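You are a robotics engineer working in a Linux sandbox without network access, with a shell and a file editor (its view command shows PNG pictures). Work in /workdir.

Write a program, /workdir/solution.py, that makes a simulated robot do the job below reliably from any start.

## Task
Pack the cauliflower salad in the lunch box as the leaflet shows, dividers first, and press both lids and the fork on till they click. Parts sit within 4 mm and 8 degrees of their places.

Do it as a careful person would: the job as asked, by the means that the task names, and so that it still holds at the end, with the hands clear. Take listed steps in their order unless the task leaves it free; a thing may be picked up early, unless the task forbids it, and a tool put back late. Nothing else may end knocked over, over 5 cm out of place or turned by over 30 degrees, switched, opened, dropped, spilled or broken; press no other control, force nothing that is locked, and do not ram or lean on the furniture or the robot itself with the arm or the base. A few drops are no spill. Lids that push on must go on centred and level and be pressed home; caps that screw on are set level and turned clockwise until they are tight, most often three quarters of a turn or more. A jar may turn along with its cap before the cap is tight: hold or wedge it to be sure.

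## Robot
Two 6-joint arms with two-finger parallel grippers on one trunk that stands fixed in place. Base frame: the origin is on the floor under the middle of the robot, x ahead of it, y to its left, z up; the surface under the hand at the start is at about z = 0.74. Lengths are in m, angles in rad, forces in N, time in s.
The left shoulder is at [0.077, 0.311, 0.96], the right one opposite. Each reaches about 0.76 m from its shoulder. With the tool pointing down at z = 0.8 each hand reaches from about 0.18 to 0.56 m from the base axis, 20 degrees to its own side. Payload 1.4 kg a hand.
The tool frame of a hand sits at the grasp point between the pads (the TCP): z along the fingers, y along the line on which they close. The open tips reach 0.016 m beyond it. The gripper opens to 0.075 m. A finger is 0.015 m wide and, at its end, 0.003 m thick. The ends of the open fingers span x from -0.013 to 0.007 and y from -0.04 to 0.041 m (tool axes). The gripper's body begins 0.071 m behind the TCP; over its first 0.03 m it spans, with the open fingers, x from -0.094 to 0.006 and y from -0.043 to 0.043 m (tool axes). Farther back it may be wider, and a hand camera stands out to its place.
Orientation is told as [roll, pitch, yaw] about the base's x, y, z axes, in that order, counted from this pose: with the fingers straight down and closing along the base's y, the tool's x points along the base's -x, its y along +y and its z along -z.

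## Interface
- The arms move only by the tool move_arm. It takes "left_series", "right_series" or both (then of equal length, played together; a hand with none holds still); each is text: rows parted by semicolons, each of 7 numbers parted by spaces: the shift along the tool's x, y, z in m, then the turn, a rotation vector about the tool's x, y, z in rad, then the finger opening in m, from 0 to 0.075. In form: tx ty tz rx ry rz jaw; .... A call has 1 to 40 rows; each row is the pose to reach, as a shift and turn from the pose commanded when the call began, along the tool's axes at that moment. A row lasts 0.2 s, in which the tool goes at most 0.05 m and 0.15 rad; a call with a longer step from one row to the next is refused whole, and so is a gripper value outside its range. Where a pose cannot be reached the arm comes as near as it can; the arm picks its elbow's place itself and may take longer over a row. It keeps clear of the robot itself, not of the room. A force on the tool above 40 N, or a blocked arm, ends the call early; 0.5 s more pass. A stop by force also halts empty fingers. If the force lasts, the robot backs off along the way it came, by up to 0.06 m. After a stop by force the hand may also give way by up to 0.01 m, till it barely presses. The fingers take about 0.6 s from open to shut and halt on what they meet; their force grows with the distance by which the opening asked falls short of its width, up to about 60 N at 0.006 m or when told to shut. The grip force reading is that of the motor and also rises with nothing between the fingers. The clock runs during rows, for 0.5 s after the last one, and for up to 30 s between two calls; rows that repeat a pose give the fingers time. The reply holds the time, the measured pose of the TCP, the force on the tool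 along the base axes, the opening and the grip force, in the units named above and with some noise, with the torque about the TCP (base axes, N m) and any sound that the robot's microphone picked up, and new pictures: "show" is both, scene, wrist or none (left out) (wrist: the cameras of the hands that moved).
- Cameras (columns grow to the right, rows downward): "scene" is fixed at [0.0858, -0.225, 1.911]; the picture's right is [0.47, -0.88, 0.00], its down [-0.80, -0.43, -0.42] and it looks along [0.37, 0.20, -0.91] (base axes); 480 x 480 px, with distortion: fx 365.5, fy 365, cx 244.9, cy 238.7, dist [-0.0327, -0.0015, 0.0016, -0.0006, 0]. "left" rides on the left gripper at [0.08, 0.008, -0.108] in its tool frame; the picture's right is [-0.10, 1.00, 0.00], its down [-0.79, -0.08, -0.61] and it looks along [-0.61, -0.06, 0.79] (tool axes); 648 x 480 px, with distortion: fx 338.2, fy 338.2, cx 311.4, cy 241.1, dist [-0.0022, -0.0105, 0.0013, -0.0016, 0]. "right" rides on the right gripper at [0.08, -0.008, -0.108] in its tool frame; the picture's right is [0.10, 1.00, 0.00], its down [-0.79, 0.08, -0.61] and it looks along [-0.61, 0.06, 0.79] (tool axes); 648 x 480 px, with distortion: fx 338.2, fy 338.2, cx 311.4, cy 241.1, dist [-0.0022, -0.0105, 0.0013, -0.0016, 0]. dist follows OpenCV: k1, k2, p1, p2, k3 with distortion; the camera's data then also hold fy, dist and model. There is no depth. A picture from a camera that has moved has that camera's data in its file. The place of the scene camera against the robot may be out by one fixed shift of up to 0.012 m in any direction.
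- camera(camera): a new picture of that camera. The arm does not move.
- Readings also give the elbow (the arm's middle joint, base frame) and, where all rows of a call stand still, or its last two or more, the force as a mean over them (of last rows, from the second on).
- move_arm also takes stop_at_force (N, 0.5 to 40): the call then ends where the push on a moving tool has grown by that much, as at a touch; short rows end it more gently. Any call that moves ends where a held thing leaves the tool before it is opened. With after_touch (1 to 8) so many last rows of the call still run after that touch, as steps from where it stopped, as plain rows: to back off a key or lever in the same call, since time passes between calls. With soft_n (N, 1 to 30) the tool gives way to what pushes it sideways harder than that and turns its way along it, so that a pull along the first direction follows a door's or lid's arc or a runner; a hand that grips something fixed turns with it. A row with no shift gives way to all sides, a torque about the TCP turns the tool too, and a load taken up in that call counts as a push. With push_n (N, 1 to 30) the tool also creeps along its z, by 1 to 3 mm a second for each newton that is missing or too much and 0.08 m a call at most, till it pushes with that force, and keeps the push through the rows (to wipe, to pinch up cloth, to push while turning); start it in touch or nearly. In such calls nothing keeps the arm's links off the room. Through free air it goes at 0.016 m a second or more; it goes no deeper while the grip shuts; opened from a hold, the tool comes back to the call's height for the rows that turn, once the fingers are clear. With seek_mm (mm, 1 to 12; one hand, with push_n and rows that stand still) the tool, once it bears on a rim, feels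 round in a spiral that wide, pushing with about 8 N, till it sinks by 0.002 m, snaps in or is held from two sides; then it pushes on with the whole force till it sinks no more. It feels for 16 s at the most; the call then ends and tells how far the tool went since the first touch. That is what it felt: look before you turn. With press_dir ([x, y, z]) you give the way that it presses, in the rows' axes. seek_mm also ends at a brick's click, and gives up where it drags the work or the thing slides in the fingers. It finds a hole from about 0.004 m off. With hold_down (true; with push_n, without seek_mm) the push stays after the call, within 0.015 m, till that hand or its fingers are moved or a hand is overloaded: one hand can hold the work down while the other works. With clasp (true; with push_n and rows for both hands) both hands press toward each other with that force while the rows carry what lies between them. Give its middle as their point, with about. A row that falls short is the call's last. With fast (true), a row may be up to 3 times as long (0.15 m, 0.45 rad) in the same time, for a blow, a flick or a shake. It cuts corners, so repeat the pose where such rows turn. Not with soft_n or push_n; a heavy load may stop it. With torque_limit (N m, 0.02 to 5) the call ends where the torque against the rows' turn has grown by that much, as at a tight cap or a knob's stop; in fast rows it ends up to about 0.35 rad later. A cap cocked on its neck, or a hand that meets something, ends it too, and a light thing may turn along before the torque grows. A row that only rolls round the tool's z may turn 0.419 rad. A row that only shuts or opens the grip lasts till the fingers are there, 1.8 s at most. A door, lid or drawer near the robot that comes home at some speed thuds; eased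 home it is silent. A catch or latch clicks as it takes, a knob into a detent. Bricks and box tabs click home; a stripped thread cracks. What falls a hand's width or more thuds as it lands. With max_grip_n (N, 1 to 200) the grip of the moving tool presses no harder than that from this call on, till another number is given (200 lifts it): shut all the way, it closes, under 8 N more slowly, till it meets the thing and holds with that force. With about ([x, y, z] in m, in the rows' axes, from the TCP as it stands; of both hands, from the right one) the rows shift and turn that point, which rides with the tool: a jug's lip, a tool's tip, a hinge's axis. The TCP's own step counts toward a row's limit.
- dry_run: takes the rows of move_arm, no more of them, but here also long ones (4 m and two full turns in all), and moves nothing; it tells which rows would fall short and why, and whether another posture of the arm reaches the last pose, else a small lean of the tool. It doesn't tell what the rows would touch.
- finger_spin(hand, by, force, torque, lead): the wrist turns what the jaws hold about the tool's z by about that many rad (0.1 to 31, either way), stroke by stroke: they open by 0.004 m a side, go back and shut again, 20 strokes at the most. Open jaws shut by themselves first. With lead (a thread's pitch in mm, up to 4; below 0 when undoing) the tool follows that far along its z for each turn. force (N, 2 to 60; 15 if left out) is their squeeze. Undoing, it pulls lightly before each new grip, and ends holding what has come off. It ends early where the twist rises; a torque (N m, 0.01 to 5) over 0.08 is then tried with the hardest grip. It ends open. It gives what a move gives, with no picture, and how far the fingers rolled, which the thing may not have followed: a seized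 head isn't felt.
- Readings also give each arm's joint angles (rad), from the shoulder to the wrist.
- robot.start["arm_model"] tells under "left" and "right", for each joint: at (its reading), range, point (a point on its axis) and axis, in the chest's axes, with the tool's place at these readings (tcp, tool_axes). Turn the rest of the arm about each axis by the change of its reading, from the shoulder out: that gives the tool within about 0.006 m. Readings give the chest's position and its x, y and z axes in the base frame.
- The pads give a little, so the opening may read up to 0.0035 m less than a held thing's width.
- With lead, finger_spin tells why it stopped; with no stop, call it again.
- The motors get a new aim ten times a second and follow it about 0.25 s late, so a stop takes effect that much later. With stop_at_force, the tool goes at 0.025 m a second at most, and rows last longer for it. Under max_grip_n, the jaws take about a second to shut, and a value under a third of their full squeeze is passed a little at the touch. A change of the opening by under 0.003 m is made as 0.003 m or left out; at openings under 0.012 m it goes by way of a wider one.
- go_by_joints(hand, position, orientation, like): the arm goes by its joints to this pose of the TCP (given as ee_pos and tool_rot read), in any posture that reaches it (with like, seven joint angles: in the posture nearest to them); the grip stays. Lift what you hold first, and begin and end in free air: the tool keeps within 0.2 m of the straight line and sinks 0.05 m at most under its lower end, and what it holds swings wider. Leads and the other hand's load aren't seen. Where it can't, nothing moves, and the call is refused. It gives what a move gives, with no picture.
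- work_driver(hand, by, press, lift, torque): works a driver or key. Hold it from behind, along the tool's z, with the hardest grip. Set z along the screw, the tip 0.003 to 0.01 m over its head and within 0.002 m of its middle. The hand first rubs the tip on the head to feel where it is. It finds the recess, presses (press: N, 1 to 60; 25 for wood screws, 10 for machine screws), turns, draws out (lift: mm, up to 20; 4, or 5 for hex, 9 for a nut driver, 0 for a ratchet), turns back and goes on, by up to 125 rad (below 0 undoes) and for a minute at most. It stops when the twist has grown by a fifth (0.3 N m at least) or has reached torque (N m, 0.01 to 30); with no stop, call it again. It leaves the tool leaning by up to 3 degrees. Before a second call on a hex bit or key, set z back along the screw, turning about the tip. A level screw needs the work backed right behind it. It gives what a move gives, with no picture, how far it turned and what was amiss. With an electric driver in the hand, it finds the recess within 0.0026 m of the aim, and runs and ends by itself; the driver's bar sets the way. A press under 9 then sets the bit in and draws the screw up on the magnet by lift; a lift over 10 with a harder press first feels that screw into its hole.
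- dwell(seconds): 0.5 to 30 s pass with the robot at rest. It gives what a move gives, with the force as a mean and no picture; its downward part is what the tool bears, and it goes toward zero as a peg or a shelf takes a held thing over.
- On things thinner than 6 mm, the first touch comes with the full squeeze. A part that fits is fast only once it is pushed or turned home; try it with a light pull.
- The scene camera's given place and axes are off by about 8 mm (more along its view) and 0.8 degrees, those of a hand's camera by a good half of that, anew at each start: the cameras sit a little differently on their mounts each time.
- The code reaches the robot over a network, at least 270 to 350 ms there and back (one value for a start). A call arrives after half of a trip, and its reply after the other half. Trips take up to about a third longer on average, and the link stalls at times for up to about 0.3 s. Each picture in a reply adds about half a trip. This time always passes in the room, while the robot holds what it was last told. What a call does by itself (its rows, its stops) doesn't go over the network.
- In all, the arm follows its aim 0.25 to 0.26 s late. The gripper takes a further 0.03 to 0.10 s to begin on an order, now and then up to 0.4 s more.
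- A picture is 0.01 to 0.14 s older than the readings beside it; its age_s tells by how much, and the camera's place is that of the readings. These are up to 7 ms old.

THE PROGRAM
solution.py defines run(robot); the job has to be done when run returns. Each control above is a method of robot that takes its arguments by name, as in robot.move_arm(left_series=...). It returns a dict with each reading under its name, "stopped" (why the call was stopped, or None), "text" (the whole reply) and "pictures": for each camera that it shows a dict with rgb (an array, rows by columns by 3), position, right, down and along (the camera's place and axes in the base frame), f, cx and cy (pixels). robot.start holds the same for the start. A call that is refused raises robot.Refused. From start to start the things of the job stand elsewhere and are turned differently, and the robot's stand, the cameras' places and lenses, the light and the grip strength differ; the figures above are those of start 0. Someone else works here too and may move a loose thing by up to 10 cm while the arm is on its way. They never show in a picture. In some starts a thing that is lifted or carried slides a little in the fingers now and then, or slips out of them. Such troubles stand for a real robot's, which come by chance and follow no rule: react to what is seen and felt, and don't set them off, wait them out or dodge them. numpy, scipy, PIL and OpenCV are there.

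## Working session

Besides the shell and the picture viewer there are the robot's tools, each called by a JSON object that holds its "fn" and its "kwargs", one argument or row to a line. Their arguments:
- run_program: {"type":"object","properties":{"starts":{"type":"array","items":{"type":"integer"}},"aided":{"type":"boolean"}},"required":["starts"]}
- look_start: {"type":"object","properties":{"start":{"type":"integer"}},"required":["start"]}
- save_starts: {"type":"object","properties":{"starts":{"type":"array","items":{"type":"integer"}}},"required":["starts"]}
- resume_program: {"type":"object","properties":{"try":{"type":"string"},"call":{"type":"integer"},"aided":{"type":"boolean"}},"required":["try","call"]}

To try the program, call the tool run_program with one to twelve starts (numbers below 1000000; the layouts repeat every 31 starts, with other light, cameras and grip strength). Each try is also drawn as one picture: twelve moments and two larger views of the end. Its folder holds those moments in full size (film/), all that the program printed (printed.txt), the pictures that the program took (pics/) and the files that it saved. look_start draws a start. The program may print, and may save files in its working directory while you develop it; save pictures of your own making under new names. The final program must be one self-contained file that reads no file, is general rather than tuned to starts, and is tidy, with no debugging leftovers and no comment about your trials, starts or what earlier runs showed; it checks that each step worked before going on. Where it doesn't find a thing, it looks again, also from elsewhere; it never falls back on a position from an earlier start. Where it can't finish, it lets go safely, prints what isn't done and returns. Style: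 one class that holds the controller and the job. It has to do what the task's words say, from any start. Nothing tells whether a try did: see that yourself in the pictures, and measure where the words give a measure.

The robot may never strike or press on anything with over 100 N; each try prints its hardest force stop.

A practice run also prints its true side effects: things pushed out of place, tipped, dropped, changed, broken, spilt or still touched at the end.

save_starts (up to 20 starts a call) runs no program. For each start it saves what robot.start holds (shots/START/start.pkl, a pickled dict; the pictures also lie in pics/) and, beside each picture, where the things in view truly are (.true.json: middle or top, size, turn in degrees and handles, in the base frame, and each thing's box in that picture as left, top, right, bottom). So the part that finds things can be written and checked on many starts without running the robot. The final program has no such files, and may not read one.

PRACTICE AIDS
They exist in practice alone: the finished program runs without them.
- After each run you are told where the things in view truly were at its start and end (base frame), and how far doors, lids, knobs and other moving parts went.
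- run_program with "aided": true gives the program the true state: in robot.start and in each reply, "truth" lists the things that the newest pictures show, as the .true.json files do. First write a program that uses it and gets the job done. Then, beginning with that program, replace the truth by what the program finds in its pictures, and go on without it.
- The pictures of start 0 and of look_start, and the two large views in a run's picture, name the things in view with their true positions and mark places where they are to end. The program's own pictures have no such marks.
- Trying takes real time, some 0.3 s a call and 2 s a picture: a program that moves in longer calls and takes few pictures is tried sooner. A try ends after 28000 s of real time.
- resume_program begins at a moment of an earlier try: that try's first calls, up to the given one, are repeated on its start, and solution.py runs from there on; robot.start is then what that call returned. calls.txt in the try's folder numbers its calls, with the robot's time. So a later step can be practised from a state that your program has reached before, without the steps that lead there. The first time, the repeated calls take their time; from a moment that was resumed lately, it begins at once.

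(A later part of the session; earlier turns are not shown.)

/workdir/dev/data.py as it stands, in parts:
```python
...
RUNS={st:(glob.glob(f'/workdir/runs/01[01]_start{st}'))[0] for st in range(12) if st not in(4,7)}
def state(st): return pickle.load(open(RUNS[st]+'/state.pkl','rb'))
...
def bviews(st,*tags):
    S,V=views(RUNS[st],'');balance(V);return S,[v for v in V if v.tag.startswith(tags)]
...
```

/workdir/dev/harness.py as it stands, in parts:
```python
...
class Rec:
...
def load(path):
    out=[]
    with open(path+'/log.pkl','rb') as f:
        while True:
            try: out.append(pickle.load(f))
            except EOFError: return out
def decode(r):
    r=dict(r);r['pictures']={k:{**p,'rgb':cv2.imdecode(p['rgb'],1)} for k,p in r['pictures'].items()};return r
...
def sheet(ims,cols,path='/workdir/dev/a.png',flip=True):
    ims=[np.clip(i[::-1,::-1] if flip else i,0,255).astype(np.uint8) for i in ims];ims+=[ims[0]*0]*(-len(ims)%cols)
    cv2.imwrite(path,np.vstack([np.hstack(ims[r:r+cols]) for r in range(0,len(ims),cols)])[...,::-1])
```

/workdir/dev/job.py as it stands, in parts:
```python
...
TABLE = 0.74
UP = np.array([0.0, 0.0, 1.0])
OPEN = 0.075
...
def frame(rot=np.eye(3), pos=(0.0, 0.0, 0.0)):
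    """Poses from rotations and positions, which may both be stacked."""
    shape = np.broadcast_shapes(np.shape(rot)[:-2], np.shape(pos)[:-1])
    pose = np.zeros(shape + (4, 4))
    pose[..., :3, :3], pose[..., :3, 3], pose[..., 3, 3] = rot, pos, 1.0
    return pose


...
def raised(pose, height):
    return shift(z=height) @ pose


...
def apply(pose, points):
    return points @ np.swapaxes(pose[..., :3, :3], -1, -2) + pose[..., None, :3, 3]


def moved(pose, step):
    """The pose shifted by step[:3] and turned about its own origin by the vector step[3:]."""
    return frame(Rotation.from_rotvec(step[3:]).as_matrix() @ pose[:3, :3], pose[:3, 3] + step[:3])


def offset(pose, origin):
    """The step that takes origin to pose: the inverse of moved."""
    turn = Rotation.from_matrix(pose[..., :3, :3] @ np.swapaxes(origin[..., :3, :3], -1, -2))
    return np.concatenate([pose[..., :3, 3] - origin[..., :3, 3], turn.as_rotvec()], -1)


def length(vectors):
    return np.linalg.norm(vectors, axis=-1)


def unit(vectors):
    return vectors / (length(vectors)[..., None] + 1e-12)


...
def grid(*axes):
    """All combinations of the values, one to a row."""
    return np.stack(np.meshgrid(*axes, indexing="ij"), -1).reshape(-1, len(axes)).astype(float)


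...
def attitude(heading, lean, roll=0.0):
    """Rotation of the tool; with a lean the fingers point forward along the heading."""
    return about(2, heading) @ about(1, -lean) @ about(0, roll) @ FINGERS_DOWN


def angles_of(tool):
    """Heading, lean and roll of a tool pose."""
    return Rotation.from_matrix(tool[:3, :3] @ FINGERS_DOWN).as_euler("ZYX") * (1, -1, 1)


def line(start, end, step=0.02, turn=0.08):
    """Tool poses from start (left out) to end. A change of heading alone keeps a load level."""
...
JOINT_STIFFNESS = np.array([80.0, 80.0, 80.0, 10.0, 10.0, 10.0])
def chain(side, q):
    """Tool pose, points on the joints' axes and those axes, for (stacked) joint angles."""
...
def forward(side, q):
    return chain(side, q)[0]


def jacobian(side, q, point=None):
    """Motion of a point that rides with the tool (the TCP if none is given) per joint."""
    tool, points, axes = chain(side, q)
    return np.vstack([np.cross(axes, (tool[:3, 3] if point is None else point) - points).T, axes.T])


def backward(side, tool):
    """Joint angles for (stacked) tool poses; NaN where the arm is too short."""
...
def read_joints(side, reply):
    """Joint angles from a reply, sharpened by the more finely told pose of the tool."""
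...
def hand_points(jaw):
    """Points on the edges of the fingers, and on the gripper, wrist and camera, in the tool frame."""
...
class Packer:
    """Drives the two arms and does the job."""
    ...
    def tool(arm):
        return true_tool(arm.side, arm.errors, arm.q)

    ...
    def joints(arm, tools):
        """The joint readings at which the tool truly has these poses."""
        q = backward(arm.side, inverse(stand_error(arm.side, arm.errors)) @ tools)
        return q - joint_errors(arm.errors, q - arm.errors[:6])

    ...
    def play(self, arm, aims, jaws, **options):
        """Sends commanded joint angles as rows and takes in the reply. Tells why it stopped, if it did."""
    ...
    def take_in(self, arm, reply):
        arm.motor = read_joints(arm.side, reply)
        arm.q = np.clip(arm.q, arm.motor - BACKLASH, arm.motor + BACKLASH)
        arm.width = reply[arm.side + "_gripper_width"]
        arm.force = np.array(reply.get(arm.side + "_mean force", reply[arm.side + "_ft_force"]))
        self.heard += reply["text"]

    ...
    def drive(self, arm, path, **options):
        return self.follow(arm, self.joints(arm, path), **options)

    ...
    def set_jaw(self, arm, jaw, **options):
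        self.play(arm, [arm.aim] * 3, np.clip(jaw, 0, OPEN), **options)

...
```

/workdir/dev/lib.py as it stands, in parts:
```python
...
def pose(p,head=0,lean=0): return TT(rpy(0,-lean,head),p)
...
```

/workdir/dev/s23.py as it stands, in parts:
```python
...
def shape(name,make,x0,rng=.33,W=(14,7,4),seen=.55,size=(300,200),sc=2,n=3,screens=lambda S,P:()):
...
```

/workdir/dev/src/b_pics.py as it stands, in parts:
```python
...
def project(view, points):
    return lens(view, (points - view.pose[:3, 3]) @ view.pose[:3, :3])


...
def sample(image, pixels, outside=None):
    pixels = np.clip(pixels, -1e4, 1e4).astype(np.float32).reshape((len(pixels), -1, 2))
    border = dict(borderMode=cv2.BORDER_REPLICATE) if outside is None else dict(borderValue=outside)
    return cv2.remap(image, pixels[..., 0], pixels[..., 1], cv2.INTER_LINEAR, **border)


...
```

View /workdir/dev/a.png

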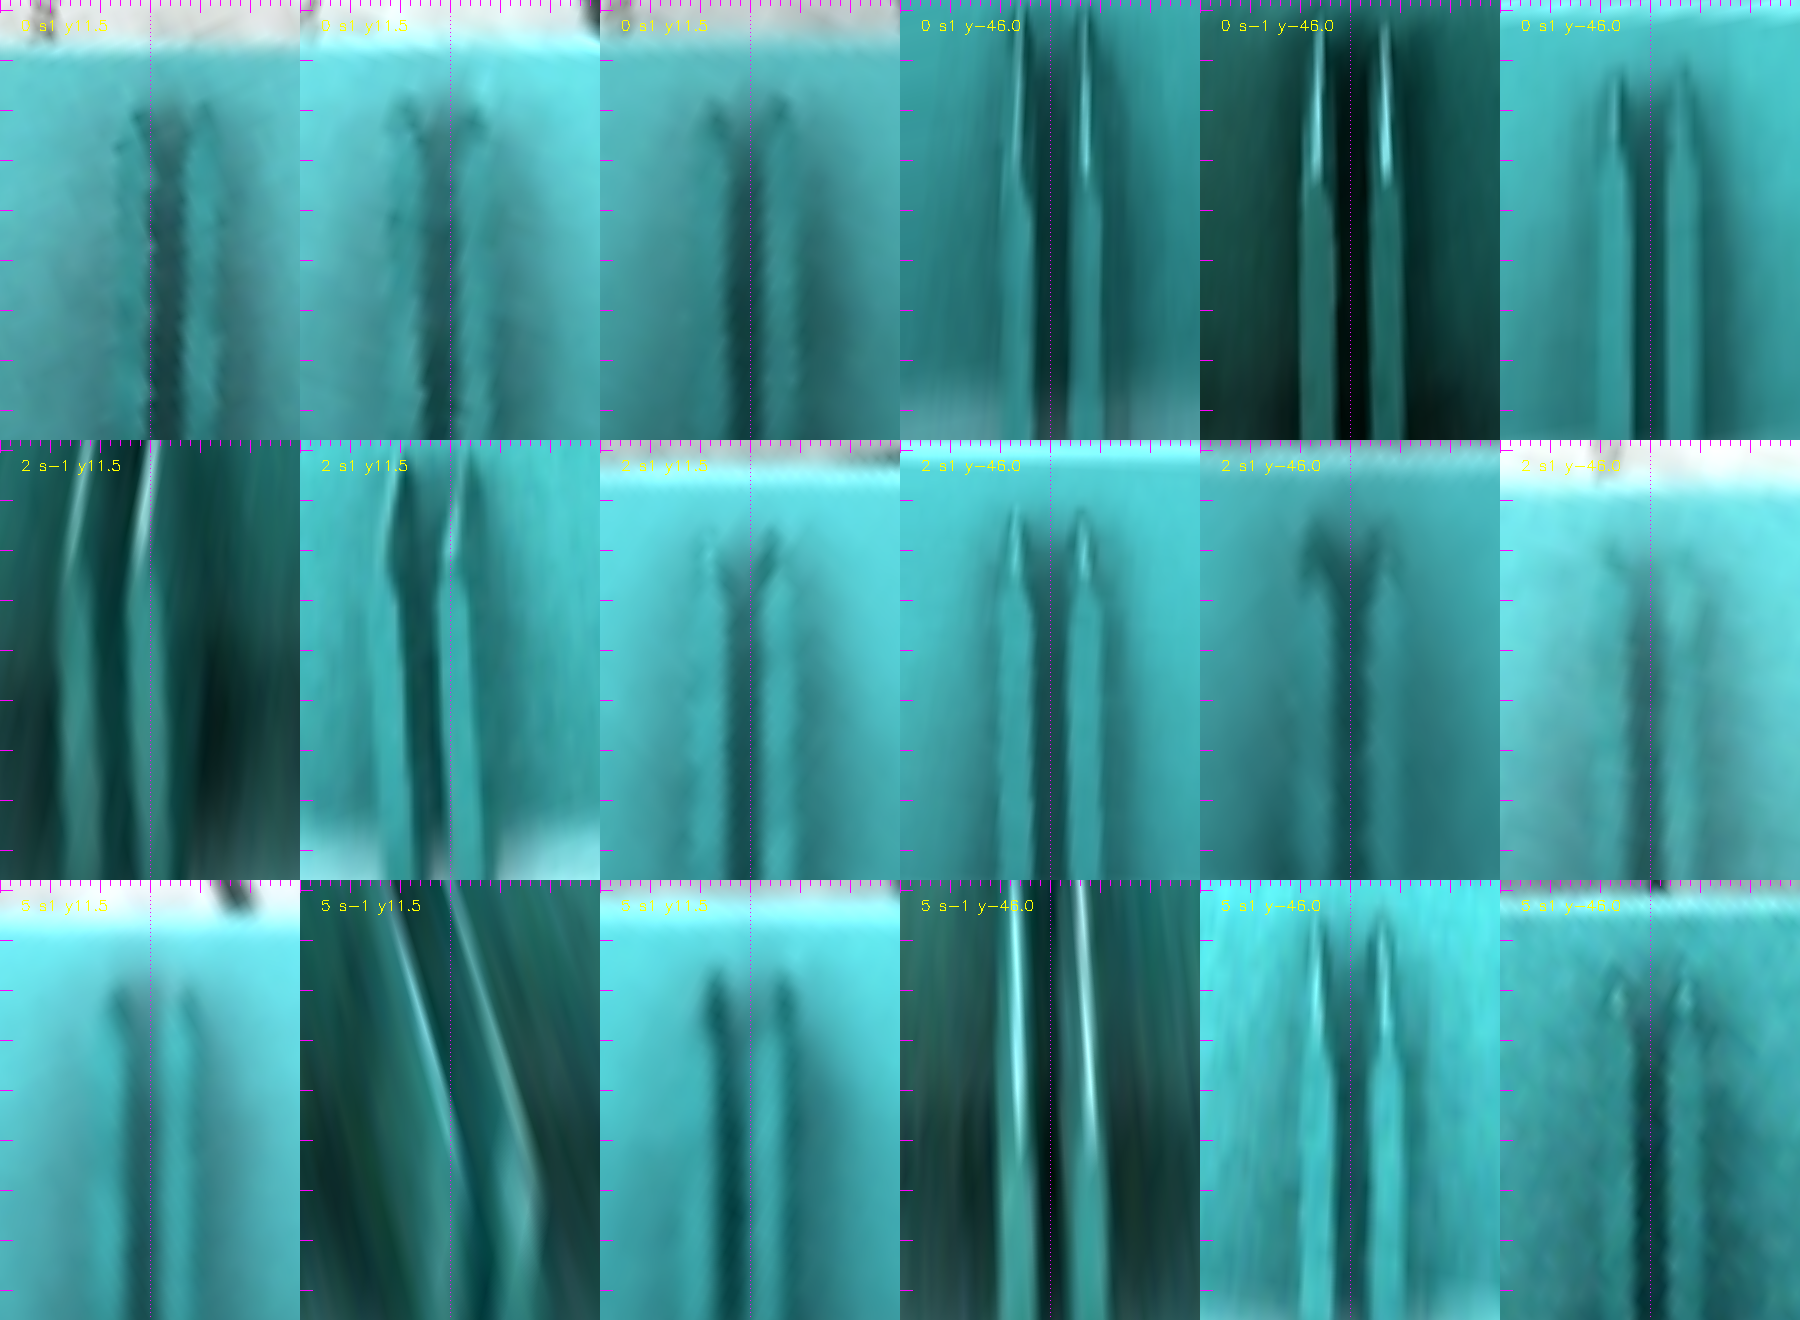

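```bash
cd /workdir; cat > dev/s25.py <<'E'
from data import *
ims=[]
xs=np.arange(.8,.18,-.002);ys=np.arange(.65,-.65,-.002)
cells=grid(xs,ys,[TABLE])
for st in RUNS:
    S,V=bviews(st,'cal','survey','leaf','first');num=0;den=0
    for v in V:
        px=project(v,cells).reshape(len(xs),len(ys),2);d=cells-v.pose[:3,3]
        w=(1-sample(v.gripper,px,outside=1.0))*((unit(d)@v.pose[:3,2]>.5)*(-unit(d)[:,2])**4/length(d)**4).reshape(px.shape[:2])
        num=num+w[...,None]*sample(v.image,px);den=den+w
    im=np.clip(num/(den[...,None]+1e-9),0,255).astype(np.uint8);bx,by=S['box'][:2,3]
    for dx in(.11,.21): im[int((.8-bx-dx)/.002),::4]=(255,0,255)
    for dy in(-.21,.21): im[:150:4,int((.65-by-dy)/.002)]=(255,0,255)
    im[int((.8-bx+.2)/.002) if bx>.39 else 0,::4]=(255,255,0)
    cv2.putText(im,str(st),(5,20),0,.7,(255,255,0),2);ims.append(im)
sheet(ims,3,flip=False)
E
time OMP_NUM_THREADS=1 python dev/s25.py
```

```text
real	0m39.191s
user	0m39.367s
sys	0m0.510s
```

View /workdir/dev/a.png

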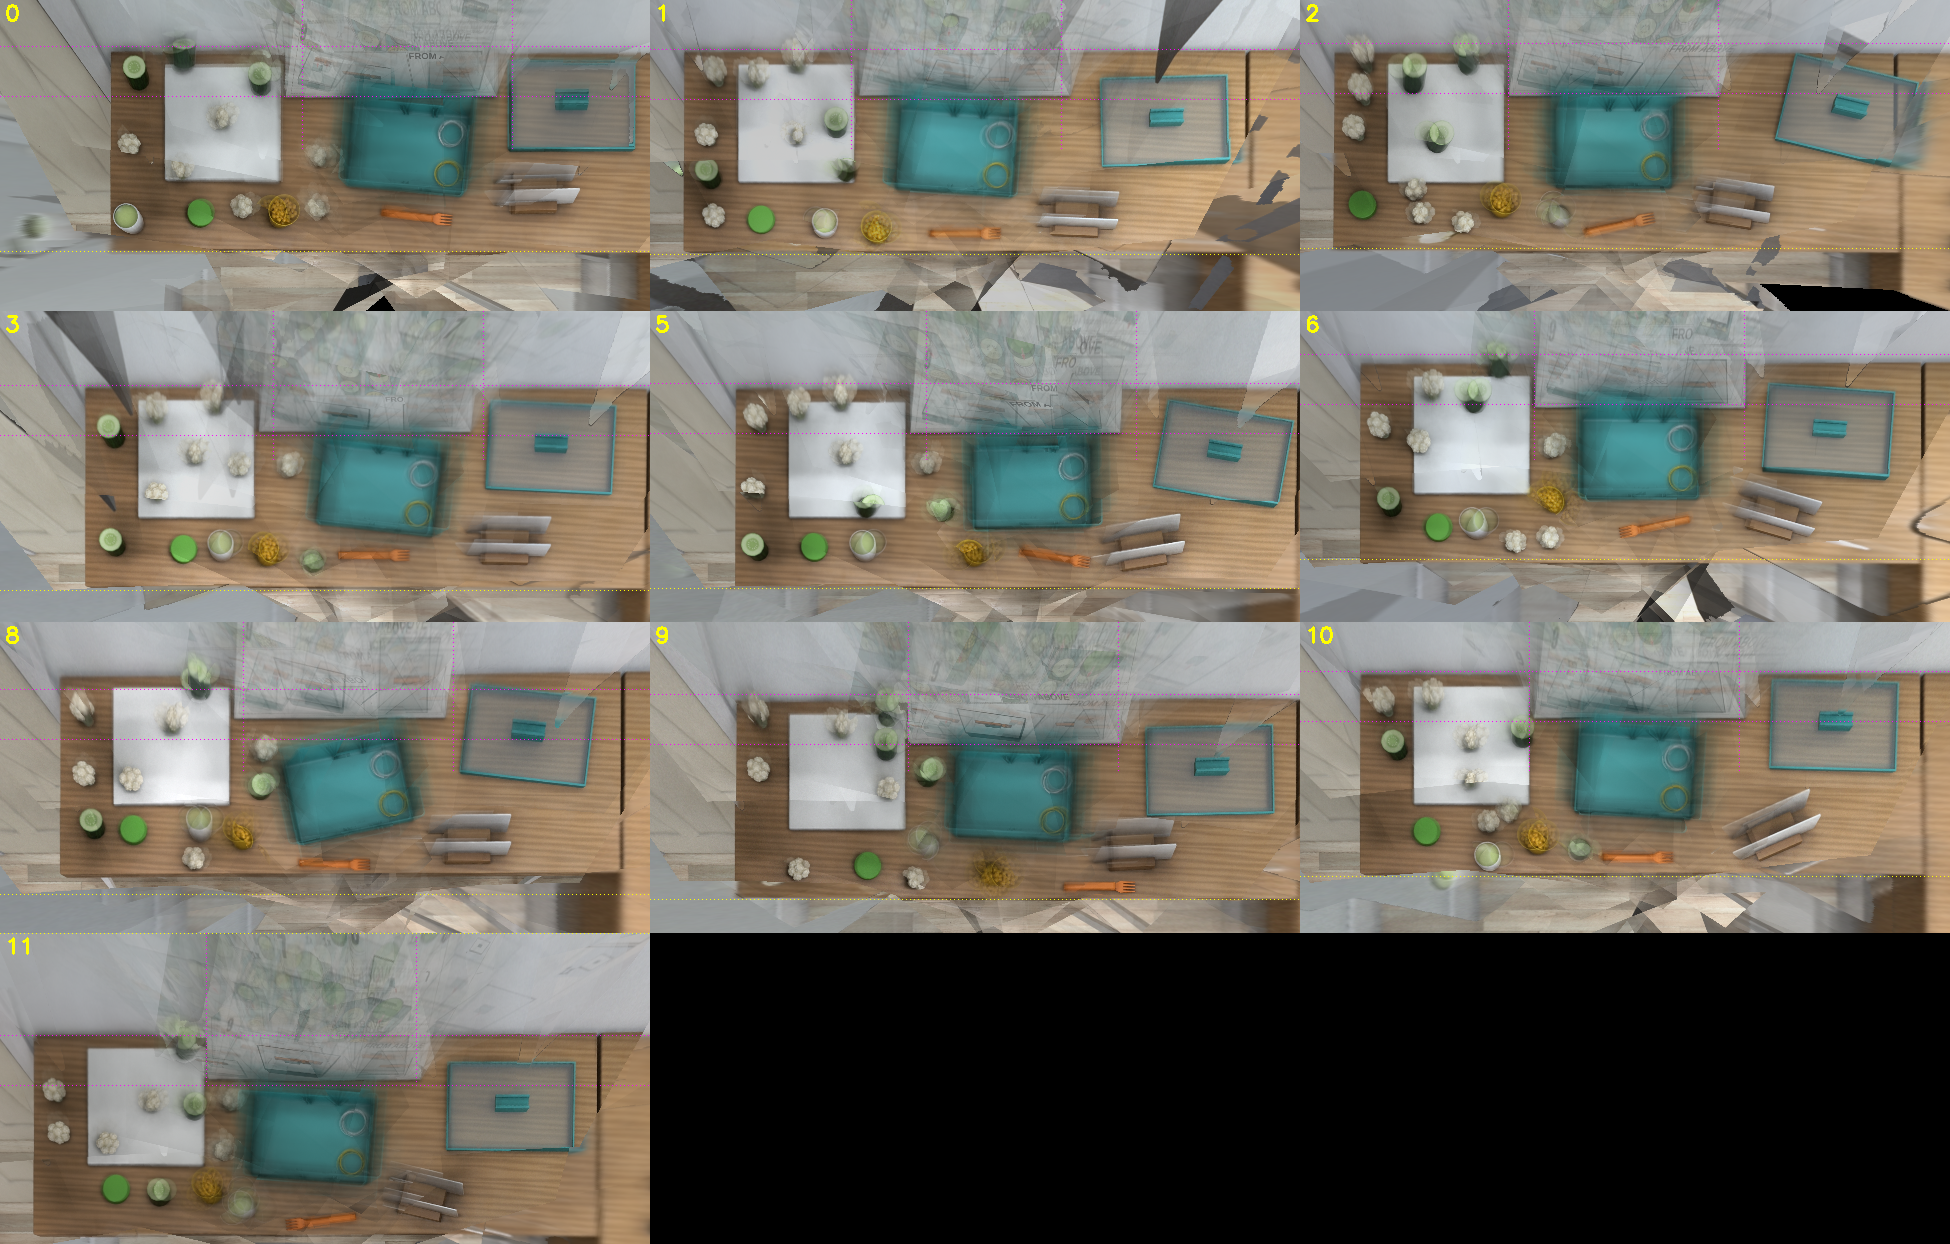

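```bash
cd /workdir; cat > dev/s26.py <<'E'
from data import *
for st in (0,3,8):
    S=state(st);L=load(RUNS[st]);X=[];Y=[]
    for n,tag,side,goals,q0,q,aim,f in S['moves']:
        r=L[n][2];m=read_joints(side,r);W=np.r_[r.get(side+'_mean force',r[side+'_ft_force']),r[side+'_wrist_torque']]
        X.append(aim-m);Y.append(-jacobian(side,m).T@W)
    X=np.array(X);Y=np.array(Y)
    A=[np.polyfit(X[:,j],Y[:,j],1) for j in range(6)]
    print(st,'kp',np.round([a[0] for a in A],1),'off',np.round([a[1] for a in A],2),'res mrad',np.round([1e3*np.std(Y[:,j]-np.polyval(A[j],X[:,j]))/A[j][0] for j in range(6)],1))
print(L[n][2]['text'])
E
OMP_NUM_THREADS=1 python dev/s26.py; cat runs/011_start11/printed.txt | head -20; cat runs/011_start7/printed.txt | tail -8;  cat runs/011_start4/printed.txt | head -12
```

```text
0 kp [ 51.9  -5.4  75.1 -36.   -1.3   7.9] off [ 0.02  0.08 -0.32 -0.63  0.01 -0.  ] res mrad [   9.  -188.7   11.9  -25.9 -152.5   18.2]
3 kp [ 56.6  -4.4  78.6 -26.9  -0.9   6.9] off [-0.08  0.16 -0.18 -0.52 -0.01 -0.  ] res mrad [   7.5 -190.4    8.2  -33.1 -186.4   19.5]
8 kp [ 51.8  -5.3  83.3 -26.2  -1.9   6.9] off [-0.07  0.13 -0.12 -0.52 -0.04 -0.02] res mrad [   8.2 -164.1    7.5  -36.7  -98.5   19.4]
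time: 371.7
left_ee_pos: [0.2467, 0.444, 0.972]
left_tool_rot: [-0.03, -0.26, 0.606]
left_ft_force: [1.1, -0.4, -1.3]
left_mean force: [1.21, -0.01, -1.89]
left_wrist_torque: [0.1, -0.04, 0.06]
left_gripper_width: 0.075
left_grip_force: 0.1
left_joint angles: [-0.677, -0.211, 0.0, 2.033, 1.063, 1.524, -0.07]
left_elbow: [0.032, 0.278, 1.218]
right_ee_pos: [0.2496, -0.4485, 0.971]
right_tool_rot: [-0.005, -0.269, -0.586]
right_ft_force: [4.1, -0.2, 2.2]
right_mean force: [4.47, -1.63, 1.79]
right_wrist_torque: [-0.13, -0.06, -0.07]
right_gripper_width: 0.075
right_grip_force: 0.1
right_joint angles: [-0.661, -0.202, 0.0, 2.03, 1.045, 1.557, -0.072]
right_elbow: [0.0341, -0.2801, 1.2191]
right joints allow a turn about the tool's z of: [2.269, -2.094]
chest position: [-0.0001, 0.0, 0.96]
chest axes: [[1.0, 0.0, 0.0], [0.0, 1.0, 0.0], [0.0, 0.0, 1.0]]
   ! 34 move_arm None ["right hand out of reach, approached as far as the arm can: row 23 (row 23: the arm would meet the robot's body; short by 0.003 m and 0.035 rad)", "right joints allow a turn about the tool's z of: [0.0, -1.047]"]
misfit 1.3 stays 0 28 box err [ -7.2 -12.8] -1.4 115
no hover cucumber chunk [0.558 0.281 0.76 ]
creep rms [[0.9, 0.5, 1.5], [0.6, 0.4, 0.8], [0.8, 0.5, 0.9]] max [ 1.8  0.9  2.3  5.5 13.6  7. ]
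  File "solution.py", line 19, in run
    p.calibrate(p.right,14);p.park(p.right)
    ~~~~~~~~~~~^^^^^^^^^^^^
  File "/workdir/dev/job.py", line 741, in calibrate
    tools = self.viewpoints(arm, self.box[:3, 3] + 0.025 * UP, (0.23, 0.27, 0.32), margin, (-0.45, -0.2, 0, 0.2, 0.45))
                                 ~~~~~~~~^^^^^^^
TypeError: 'NoneType' object is not subscriptable
   ! 34 move_arm None ["right hand out of reach, approached as far as the arm can: row 7 (row 7: the arm would meet the robot's body; short by 0.006 m and 0.035 rad)", "right joints allow a turn about the tool's z of: [1.92, 0.0]"]
   ! 37 move_arm None ['left hand out of reach, approached as far as the arm can: row 17 (row 17: the arm would meet the other arm; short by 0.008 m and 0.087 rad)', "left joints allow a turn about the tool's z of: [0.0, -0.524]"]
   ! 43 move_arm None ['left hand out of reach, approached as far as the arm can: row 28 (row 28: joint 4 at its end (1 is at the shoulder); short by 0.005 m and 0.052 rad)', "left joints allow a turn about the tool's z of: [0.698, 0.0]"]
   ! 45 move_arm None ['left hand out of reach, approached as far as the arm can: row 1 (row 1: joint 4 at its end (1 is at the shoulder); short by 0.008 m and 0.035 rad)', "left joints allow a turn about the tool's z of: [0.698, 0.0]"]
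   ! 47 move_arm None ['left hand out of reach, approached as far as the arm can: row 1 (row 1: joint 4 at its end (1 is at the shoulder); short by 0.037 m and 0.14 rad)', "left joints allow a turn about the tool's z of: [0.698, 0.0]"]
   ! 50 move_arm None ['left hand out of reach, approached as far as the arm can: row 8 (row 8: joint 6 at its end (1 is at the shoulder); short by 0.005 m and 0.122 rad)', "left joints allow a turn about the tool's z of: [0.0, -0.524]"]
   ! 51 move_arm None ['left hand out of reach, approached as far as the arm can: row 6 (row 6: joint 4 at its end (1 is at the shoulder); short by 0.003 m and 0.035 rad)', "left joints allow a turn about the tool's z of: [0.349, 0.0]"]
   ! 53 move_arm None ['left hand out of reach, approached as far as the arm can: row 4 (row 4: joint 6 at its end (1 is at the shoulder); short by 0.001 m and 0.122 rad)', "left joints allow a turn about the tool's z of: [0.0, -0.698]"]
   ! 54 move_arm None ['left hand out of reach, approached as far as the arm can: row 5 (row 5: joint 4 at its end (1 is at the shoulder); short by 0.006 m and 0.035 rad)', "left joints allow a turn about the tool's z of: [0.0, 0.0]"]
   ! 56 move_arm None ['left hand out of reach, approached as far as the arm can: row 2 (row 2: joint 6 at its end (1 is at the shoulder); short by 0.003 m and 0.052 rad)', "left joints allow a turn about the tool's z of: [0.0, -0.349]"]
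   ! 58 move_arm None ['left hand out of reach, approached as far as the arm can: row 1 (row 1: joint 6 at its end (1 is at the shoulder); short by 0.011 m and 0.122 rad)', "left joints allow a turn about the tool's z of: [0.0, -0.349]"]
   ! 60 move_arm None ['left hand out of reach, approached as far as the arm can: row 1 (row 1: joint 6 at its end (1 is at the shoulder); short by 0.015 m and 0.14 rad)', "left joints allow a turn about the tool's z of: [0.0, -0.349]"]
```

```bash
cd /workdir; cat > dev/s27.py <<'E'
from data import *
for st in (0,3,8):
    S=state(st);L=load(RUNS[st]);D=[]
    for n,tag,side,goals,q0,q,aim,f in S['moves']:
        r=L[n][2];m=read_joints(side,r);W=np.r_[r.get(side+'_mean force',r[side+'_ft_force']),r[side+'_wrist_torque']]
        D.append((side,m,aim-m,W))
    # force and torque each as linear function of the six joint lags through the inverse jacobian
    B=np.array([np.linalg.inv(jacobian(s,m).T)*d for s,m,d,W in D]);W=np.array([d[3] for d in D])
    for name,sl in(('F',slice(0,3)),('T',slice(3,6))):
        A=-B[:,sl].reshape(-1,6);y=W[:,sl].ravel();k=np.linalg.lstsq(A,y,rcond=None)[0];print(st,name,k.round(1),y.std().round(2),(y-A@k).std().round(3))
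    Tl=np.array([forward(s,m)[:3,:3] for s,m,d,W_ in D]);Fw=-np.einsum('nij,j->ni',B,JOINT_STIFFNESS)
    print('std model',Fw.std(0).round(2),'read',W.std(0).round(2),'corr',[np.corrcoef(Fw[:,i],W[:,i])[0,1].round(2).item() for i in range(6)])
    for j in range(6):
        X=np.array([d[2] for d in D]);Y=np.array([-(jacobian(s,m).T@w)[j] for s,m,d,w in D]);k=np.linalg.lstsq(np.c_[X,np.ones(len(X))],Y,rcond=None);print('  tau',j,k[0].round(1),np.sqrt(k[1]/len(X)).round(2))
E
OMP_NUM_THREADS=1 python dev/s27.py
```

```text
0 F [27.7 28.9  6.3 15.5  1.6  3.1] 3.89 1.832
0 T [-0.9  0.1 -0.8  2.5  3.4  3. ] 0.09 0.043
std model [18.05 13.94  7.12  3.26  4.45  1.97] read [4.98 3.7  2.13 0.08 0.1  0.08] corr [0.83, 0.87, 0.84, 0.48, 0.64, 0.34]
  tau 0 [46.8 -1.9 -4.4 -2.6  0.2  8.8  0. ] [0.45]
  tau 1 [  1.9   7.6  28.8 -13.4   0.1  -7.7  -0.1] [0.48]
  tau 2 [  0.9 -27.3  39.  -22.6   0.6  -7.   -0.1] [0.69]
  tau 3 [  1.  -28.7  21.8 -13.2  -0.   -7.   -0.1] [0.55]
  tau 4 [16.5 -0.7 -1.8 -1.4  4.1  5.2  0. ] [0.14]
  tau 5 [ 8.2 -0.9 -1.8 -2.  -0.3  6.2 -0. ] [0.13]
3 F [28.2 28.8 19.6  7.6  3.8  3.1] 3.29 1.147
3 T [-2.  -0.4 -0.4  2.6  3.7  2.2] 0.08 0.035
std model [11.92  9.9   6.25  2.37  2.93  1.52] read [3.93 3.27 2.19 0.07 0.09 0.06] corr [0.93, 0.94, 0.92, 0.45, 0.55, 0.4]
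  tau 0 [46.4 -1.3  0.4 -0.6 -2.7 11.  -0.1] [0.4]
  tau 1 [ 4.7 10.  42.  -1.4  4.6  2.5  0. ] [0.31]
  tau 2 [  6.2 -23.1  67.9  -1.3   7.2   4.    0.1] [0.44]
  tau 3 [  6.3 -25.5  38.6   2.5   6.    2.9   0. ] [0.34]
  tau 4 [18.1 -0.8 -0.3 -0.4  2.6  3.2 -0. ] [0.11]
  tau 5 [ 3.7 -0.6  0.1  0.3 -0.4  5.8  0. ] [0.13]
8 F [35.2 25.2 15.1  5.9  3.1  2.8] 3.36 1.472
8 T [-2.8 -1.4  0.1  2.3  3.7  3.1] 0.08 0.035
std model [13.59 12.9   6.69  2.85  3.33  1.77] read [4.32 3.02 2.03 0.08 0.09 0.07] corr [0.9, 0.89, 0.88, 0.29, 0.47, 0.33]
  tau 0 [42.7  2.   1.8 -0.5 -0.4 11.2 -0.1] [0.4]
  tau 1 [ 4.3  9.7 41.8 -5.4  0.5 -5.   0. ] [0.35]
  tau 2 [  9.5 -22.   69.6  -5.5   3.6  -5.8   0.1] [0.49]
  tau 3 [  5.3 -25.5  40.9  -1.4   1.2  -5.9   0. ] [0.39]
  tau 4 [17.   0.7 -0.1 -1.1  3.5  4.5 -0. ] [0.12]
  tau 5 [ 7.4 -0.2 -0.7 -1.5  0.3  5.3 -0. ] [0.12]
```

```bash
cd /workdir; cp solution.py dev/collect.py; cat > solution.py <<'E'
import sys; sys.path.insert(0,'/workdir/dev')
from job import *
from harness import *
def run(robot):
    p=Packer(Rec(robot));a=p.right;R=p.robot
    def show(tag,ref):
        r=R.last;print(f'{tag:14s}',(offset(forward('right',a.motor),ref)*1e3).round(1),'F',a.force.round(1),r['right_wrist_torque'],'lag',((a.aim-a.motor)*1e3).round(),r['time'])
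    tip=np.array([.001,0,.016])
    box=[t for t in R.truth if t['name']=='lunch box'];c=np.array(box[0]['centre']) if box else np.array([.498,-.164,.765])
    p.set_jaw(a,0)
    for lean,head in((.35,.3),(.1,.9)):
        rot=attitude(head,lean);T=frame(rot,np.array([c[0],c[1]+.02,TABLE+.005])-rot@tip)
        p.drive(a,line(p.tool(a),raised(T,.08)));p.drive(a,line(p.tool(a),raised(T,.02)))
        for h in(.012,.006,0,-.006,-.012,-.018):
            p.drive(a,line(p.tool(a),raised(T,h)));show(f'h {h}',T)
            if p.tool(a)[2,3]-T[2,3]-h>.004: break
        ref=forward('right',a.motor);aim0=a.aim.copy();J=jacobian('right',a.motor,apply(ref,tip[None])[0])
        for F in(3,6,10,15,20,25,10,0):
            goal=aim0+J.T@np.r_[0,0,-F,0,0,0]/JOINT_STIFFNESS
            s=p.play(a,list(a.aim+(goal-a.aim)*np.linspace(.25,1,4)[:,None])+[goal]*3,0);show(f'F {F}',ref)
            if s: break
        p.drive(a,line(p.tool(a),raised(T,.06)));show('up',raised(T,.06))
    p.drive(a,line(p.tool(a),raised(T,.0)));ref=forward('right',a.motor)
    d=(forward('right',a.aim)[:3,:3].T@-UP).tolist()
    for k in range(3):
        r=R.move_arm(right_series='; '.join(['0 0 0 0 0 0 0']*15),push_n=20,press_dir=d);p.take_in(a,r);show('push',ref);print([l for l in r['text'].split('\n') if not l.startswith(('left_','right_','chest','time'))])
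    r=R.move_arm(right_series='; '.join(['0 0 0 0 0 0 0']*5));p.take_in(a,r);show('after',ref)
    G=raised(T,.12);h,l,ro=angles_of(G)
    r=R.go_by_joints(hand='right',position=G[:3,3].tolist(),orientation=[float(ro),float(-l),float(h)]);a.aim=backward('right',G);p.take_in(a,r);show('joints',G);print([l for l in r['text'].split('\n') if not l.startswith(('left_','right_','chest','time'))])
    for G in(frame(attitude(-.5,.3),(.35,-.45,.95)),frame(attitude(.5,.3),(.4,-.1,.9))):
        p.drive(a,line(p.tool(a),G));show('free',forward('right',p.joints(a,G)))
    h,l,ro=angles_of(G)
    r=R.go_by_joints(hand='right',position=G[:3,3].tolist(),orientation=[float(ro),float(-l),float(h)]);a.aim=backward('right',G);p.take_in(a,r);show('joints',G)
    for G in(frame(attitude(-.5,.3),(.35,-.45,.95)),frame(attitude(.5,.3),(.4,-.1,.9))):
        p.drive(a,line(p.tool(a),G));show('free',forward('right',p.joints(a,G)))
E
```

```text
(no output)
```

{"fn": "run_program", "kwargs": {
  "starts": [31],
  "aided": true
}}

```text
start 31: the program ran to its end; ended at 115 s after 44 calls; force stops 0; side effects: none; picture: runs/012_start31/film.png
truly, at the start (base frame, m): lunch box middle [0.498, -0.164, 0.765], turned -95.0 degrees; divider middle [0.393, -0.415, 0.767], turned -89.0 degrees; divider middle [0.437, -0.414, 0.767], turned -89.0 degrees; raw floret middle [0.479, 0.011, 0.757], turned 40.0 degrees; raw floret middle [0.44, 0.287, 0.765], turned -91.0 degrees; raw floret middle [0.376, 0.167, 0.757], turned -109.0 degrees; raw floret middle [0.5, 0.384, 0.757], turned 34.0 degrees; raw floret middle [0.548, 0.207, 0.765], turned 98.0 degrees; raw floret middle [0.38, 0.013, 0.757], turned -163.0 degrees; cucumber chunk middle [0.639, 0.374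, 0.752], turned -89.0 degrees; cucumber chunk middle [0.668, 0.283, 0.759], turned -31.0 degrees; cucumber chunk middle [0.624, 0.131, 0.76], turned -28.0 degrees; sweet corn cup middle [0.362, 0.093, 0.759], turned 11.0 degrees; dressing pot middle [0.349, 0.384, 0.758], turned -80.0 degrees; dressing pot lid middle [0.367, 0.252, 0.746], turned -86.0 degrees; lunch box lid middle [0.584, -0.487, 0.754], turned -90.0 degrees
truly, at the end (base frame, m): lunch box middle [0.499, -0.164, 0.765], turned -95.0 degrees; divider middle [0.393, -0.415, 0.767], turned -89.0 degrees; divider middle [0.437, -0.414, 0.767], turned -89.0 degrees; raw floret middle [0.479, 0.011, 0.757], turned 40.0 degrees; raw floret middle [0.44, 0.287, 0.765], turned -91.0 degrees; raw floret middle [0.376, 0.167, 0.757], turned -109.0 degrees; raw floret middle [0.5, 0.384, 0.757], turned 34.0 degrees; raw floret middle [0.548, 0.207, 0.765], turned 98.0 degrees; raw floret middle [0.38, 0.013, 0.757], turned -163.0 degrees; cucumber chunk middle [0.639, 0.374, 0.752], turned -89.0 degrees; cucumber chunk middle [0.668, 0.283, 0.759], turned -31.0 degrees; cucumber chunk middle [0.624, 0.131, 0.76], turned -28.0 degrees; sweet corn cup middle [0.362, 0.093, 0.759], turned 11.0 degrees; dressing pot middle [0.349, 0.384, 0.758], turned -80.0 degrees; dressing pot lid middle [0.367, 0.252, 0.746], turned -86.0 degrees; lunch box lid middle [0.584, -0.487, 0.754], turned -90.0 degrees
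6            [-0.6 -0.4 -0.6 -0.5  1.5 -1.6] F [ 1.3  1.1 12.8] [-0.02, 0.12, 0.07] lag [ -6.  71.  33. -51.  -5.  13.] 56.9
F 10           [-1.2 -0.4 -1.1 -0.6  3.3 -1.6] F [-0.8  0.1 16.4] [-0.04, 0.09, 0.06] lag [ -6.  92.  43. -57.   0.  13.] 59.1
F 15           [-1.5 -0.4 -1.5 -0.2  3.7 -1.6] F [ 1.   0.6 21.8] [-0.03, 0.1, 0.08] lag [ -6. 121.  54. -62.   7.  13.] 61.4
F 20           [-2.5 -0.9 -2.8 -1.8  7.2 -2.2] F [-1.5  0.1 26. ] [-0.03, 0.1, 0.14] lag [ -6. 147.  65. -69.  14.  12.] 63.7
F 25           [-6.  -2.  -8.4 -6.  21.3 -1.6] F [-2.1  0.  29.7] [0.0, -0.06, 0.09] lag [ -6. 164.  75. -77.  19.  13.] 65.9
F 10           [-1.  -0.3 -1.2 -1.8  1.5 -5. ] F [-1.1  0.1 18.8] [0.06, -0.03, 0.09] lag [ -7.  93.  43. -55.   2.   9.] 68.1
F 0            [-0.1 -0.4  0.1 -2.2 -1.3 -7.3] F [-3.9 -0.9  8.9] [0.0, -0.08, 0.06] lag [ -6.  38.  18. -42. -10.   7.] 70.3
up             [ 1.3 -0.1  0.3  4.8 -1.  -4.7] F [ 0.3  0.6 -2.9] [-0.04, -0.1, -0.11] lag [ -5. -46.  -8.  13.  14. -17.] 72.8
push           [ 0.7 -0.  -7.  -1.4 -1.3 -0.2] F [-4.9 -0.8 14.4] [0.03, -0.02, 0.01] lag [ -5.  14.   8.   1. -14. -16.] 79.0
["right joints allow a turn about the tool's z of: [2.618, -1.396]"]
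push           [ 0.7  0.  -7.  -3.3 -1.  -0.1] F [-10.   -2.2  21.4] [0.04, -0.01, -0.02] lag [ -6.  13.   9.  -1. -13. -16.] 82.8
["right joints allow a turn about the tool's z of: [2.618, -1.396]"]
push           [ 0.7 -0.  -7.1 -4.7 -0.8 -0.1] F [-9.9 -2.4 21.6] [0.03, -0.01, -0.03] lag [ -6.  12.  11.  -2. -11. -16.] 86.7
["right joints allow a turn about the tool's z of: [2.618, -1.396]"]
after          [ 0.8  0.  -7.1 -5.9 -1.4  1.4] F [-10.   -2.2  21.5] [0.06, -0.01, -0.03] lag [ -6.  12.  11.  -2. -10. -15.] 88.5
joints         [ 14.4   5.2  -6.8  16.  -54.4  -1.9] F [-0.2 -0.3 -0.1] [0.08, -0.14, -0.04] lag [-1. -9. -8. 74.  5. -2.] 89.8
[]
free           [ 0.3 -1.1  2.2 -6.4 -5.   0.3] F [ 0.1  0.6 -3.6] [0.01, -0.12, 0.07] lag [ -8. -30. -16.  21. -15.  17.] 95.8
free           [-1.  -0.5 -0.7  2.   5.1  0.5] F [-5.7 -3.7 -1.7] [0.02, -0.11, -0.1] lag [ 11.  26. -22.  20.  13. -14.] 101.9
joints         [ 0.4 -0.3  0.8  5.8 -6.5 -1.1] F [-2.7 -1.2 -0.4] [0.01, -0.03, 0.0] lag [ 2.  8. -9. 10. -2.  0.] 103.0
free           [-1.   0.4 -3.   5.9  4.2  0.4] F [-3.9  3.3 -2. ] [-0.1, -0.04, -0.05] lag [ -7.  22. -27.  25.  14. -13.] 109.0
free           [-1.5 -0.4 -1.3 -1.2  4.7 -0.1] F [-5.5 -4.  -1.6] [0.03, -0.06, -0.12] lag [  9.  25. -24.  21.  17. -16.] 115.2
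```

```bash
cd /workdir; head -24 runs/012_start31/printed.txt
```

```text
h 0.012        [  0.9   1.6  13.4   5.  -10.2   2.5] F [ 0.5 -0.5  2.6] [0.05, 0.1, 0.08] lag [  7.  25.   8. -18. -19.  15.] 12.5
h 0.006        [ 1.   0.9  7.4  0.9 -8.1 -1.6] F [-0.7 -1.   2.4] [0.01, 0.12, 0.07] lag [  5.  23.   8. -23. -15.  12.] 13.9
h 0            [  1.6   2.2   2.3   6.7 -11.7   3. ] F [ 0.4 -0.2  2.4] [-0.04, 0.06, -0.08] lag [  4.  26.  11. -19.  16. -15.] 15.6
h -0.006       [  2.    2.5  -1.8   6.9 -12.1   3.1] F [ 0.3 -0.7  4.4] [-0.05, 0.1, -0.06] lag [  4.  29.  13. -24.  12. -15.] 17.0
h -0.012       [  2.    2.5  -2.1   6.3 -12.6   4.1] F [-1.6 -1.2  7.4] [-0.03, 0.16, -0.06] lag [  4.  42.  16. -40.  13. -14.] 18.4
F 3            [-0.4 -0.2 -0.5 -1.4  1.9  1.8] F [-2.7 -2.  10.7] [0.04, 0.05, -0.06] lag [  4.  58.  26. -26.  13. -13.] 20.7
F 6            [-0.7 -0.4 -0.9 -3.1  2.3  2.8] F [-2.1 -1.5 13.1] [-0.01, 0.05, -0.06] lag [  3.  74.  34. -11.  14. -11.] 22.9
F 10           [-1.3 -0.9 -1.4 -3.9  4.5  2.9] F [-3.1 -1.5 17.2] [0.05, 0.03, -0.08] lag [  4.  96.  46.   8.  14. -11.] 25.2
F 15           [-2.1 -1.  -2.1 -4.7  6.6  4.5] F [-1.1 -1.3 23.7] [0.03, 0.05, -0.04] lag [  4. 124.  60.  33.  14. -10.] 27.4
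F 20           [-5.  -2.4 -5.7 -9.5 16.6  4.4] F [-2.8 -1.8 26.8] [0.06, -0.08, -0.04] lag [  4. 146.  71.  56.  15.  -9.] 29.6
F 25           [ -7.5  -3.3  -9.1 -12.8  26.8   4.4] F [-3.3 -1.8 30.4] [0.05, -0.12, -0.1] lag [  4. 168.  85.  79.  15.  -9.] 31.8
F 10           [-1.1 -0.8 -1.5 -3.7  3.2  4.9] F [-2.4 -1.3 20. ] [0.01, -0.07, -0.06] lag [ 4. 96. 45. 10. 14. -9.] 34.1
F 0            [ 0.3 -0.1 -0.3 -1.9 -1.8  4.5] F [-3.1 -1.6 11.1] [0.03, 0.04, -0.04] lag [  4.  41.  15. -37.  13.  -9.] 36.4
up             [  1.8  -0.5   1.4   4.8 -10.1  -1.3] F [-0.5  0.2 -3.3] [-0.05, -0.11, 0.06] lag [ -6. -36. -21.  23.  13.  16.] 38.8
h 0.012        [  1.5   1.4  15.7   2.  -10.6   5.1] F [ 0.3 -0.4  2.3] [-0.02, 0.12, -0.05] lag [  7.  26.  14. -24. -16. -12.] 46.3
h 0.006        [  1.8   1.8  10.6   5.  -12.8   3.1] F [ 0.6 -0.2  2.5] [-0.02, 0.14, 0.02] lag [  5.  30.  11. -21. -14.  16.] 47.9
h 0            [ 1.2  1.7  3.8  3.1 -9.9  3.3] F [ 0.  -0.7  2.7] [0.04, 0.1, 0.1] lag [  5.  28.  12. -23. -13.  16.] 49.3
h -0.006       [ 0.6  1.6 -1.6  0.7 -6.4  3.4] F [-1.2 -1.5  4.2] [0.02, 0.16, 0.09] lag [  4.  27.  16. -30. -12.  15.] 50.8
h -0.012       [ 1.7 -0.7 -2.   1.5 -6.8 -3.7] F [-1.8 -0.5  6.2] [0.01, 0.12, 0.07] lag [ -6.  37.  20. -44. -13.  14.] 52.4
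F 3            [-0.2 -0.1 -0.3 -0.1  0.3  0. ] F [0.7 0.9 9.8] [-0.02, 0.13, 0.09] lag [ -6.  54.  27. -47.  -9.  14.] 54.6
F 6            [-0.6 -0.4 -0.6 -0.5  1.5 -1.6] F [ 1.3  1.1 12.8] [-0.02, 0.12, 0.07] lag [ -6.  71.  33. -51.  -5.  13.] 56.9
F 10           [-1.2 -0.4 -1.1 -0.6  3.3 -1.6] F [-0.8  0.1 16.4] [-0.04, 0.09, 0.06] lag [ -6.  92.  43. -57.   0.  13.] 59.1
F 15           [-1.5 -0.4 -1.5 -0.2  3.7 -1.6] F [ 1.   0.6 21.8] [-0.03, 0.1, 0.08] lag [ -6. 121.  54. -62.   7.  13.] 61.4
F 20           [-2.5 -0.9 -2.8 -1.8  7.2 -2.2] F [-1.5  0.1 26. ] [-0.03, 0.1, 0.14] lag [ -6. 147.  65. -69.  14.  12.] 63.7
```

```bash
cd /workdir; cat > dev/s28.py <<'E'
from data import *
for st in(11,4):
    L=load(f'runs/011_start{st}');r=L[34][2];q=read_joints('right',r);T,P,A=chain('right',q)
    print(st,q,angles_of(T),T[:3,3],'wrist',P[3],P[4],'cam',apply(T,np.array([[.089,0,-.12]])),'min r',length(apply(T,hand_points(OPEN))[:,:2]).min())
    kw=L[34][1];rows=np.array([[float(x) for x in r_.split()] for r_ in kw['right_series'].split(';')]);T0=forward('right',read_joints('right',L[32][2]))
    for k in(6,22):
        if k<len(rows):
            T=T0@moved(np.eye(4),rows[k,:6]);q=backward('right',T);_,P,A=chain('right',q);H=apply(T,hand_points(OPEN));print('  row',k+1,len(rows),q,'wrist',P[3],P[4],'nearest',H[length(H[:,:2]).argmin()])
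m=[]
for st in RUNS:
    for n,tag,side,goals,q0,q,aim,f in state(st)['moves']:
        T,P,A=chain(side,goals);H=apply(T,hand_points(OPEN)).reshape(-1,3);m.append((length(H[:,:2]).min(),st,n,*H[length(H[:,:2]).argmin()].round(3)))
print(np.array(sorted(m)[:8]))
L=load('runs/011_start7');sheet([decode(r)['pictures']['right']['rgb'] for n,k,r in L if n=='camera']+[decode(L[0][2])['pictures']['scene']['rgb'][::-1,::-1][:, np.r_[0:480,0:168]]],2)
E
OMP_NUM_THREADS=1 python dev/s28.py
```

```text
11 [ 1.2233  0.2327  0.6533  0.1517 -0.6547  0.4809] [ 0.6892  0.7658 -0.3247] [0.2625 0.0092 0.8572] wrist [ 0.1562 -0.0346  1.0651] [0.169  0.0008 1.0013] cam [[ 0.1278 -0.0522  0.8775]] min r 0.08300938518583706
  row 7 26 [0.5928 0.3311 0.0744 0.8824 0.2045 0.6178] wrist [ 0.3541 -0.1019  1.1681] [ 0.3712 -0.0903  1.0971] nearest [ 0.2249 -0.0563  1.061 ]
  row 23 26 [ 1.2503  0.2696  0.6772  0.0808 -0.7157  0.4587] wrist [ 0.1489 -0.0322  1.0507] [0.1609 0.0041 0.9873] nearest [ 0.0741 -0.0023  0.9995]
4 [ 0.1081 -0.6969  1.0783  0.4811  0.0864  0.2954] [-0.2641  0.6476  0.3216] [ 0.2793 -0.2489  0.9184] wrist [ 0.1597 -0.2892  1.1269] [ 0.2076 -0.284   1.0707] cam [[ 0.1346 -0.2491  0.9555]] min r 0.2513040284721417
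  row 7 18 [ 0.0816 -0.6451  1.0202  0.544   0.0978  0.2535] wrist [ 0.1708 -0.2909  1.137 ] [ 0.2156 -0.2873  1.0782] nearest [ 0.1136 -0.2321  0.9761]
[[ 0.037  11.     14.      0.037   0.001   0.891 ]
 [ 0.04   11.     16.      0.04   -0.001   0.893 ]
 [ 0.0578 11.     45.      0.058  -0.004   0.892 ]
 [ 0.0578 11.     43.      0.051   0.027   1.041 ]
 [ 0.0759 11.     34.      0.076  -0.006   1.012 ]
 [ 0.0796  3.     53.      0.07   -0.039   1.138 ]
 [ 0.0847 11.     36.      0.084  -0.007   1.02  ]
 [ 0.0951 11.     41.      0.091  -0.027   0.912 ]]
```

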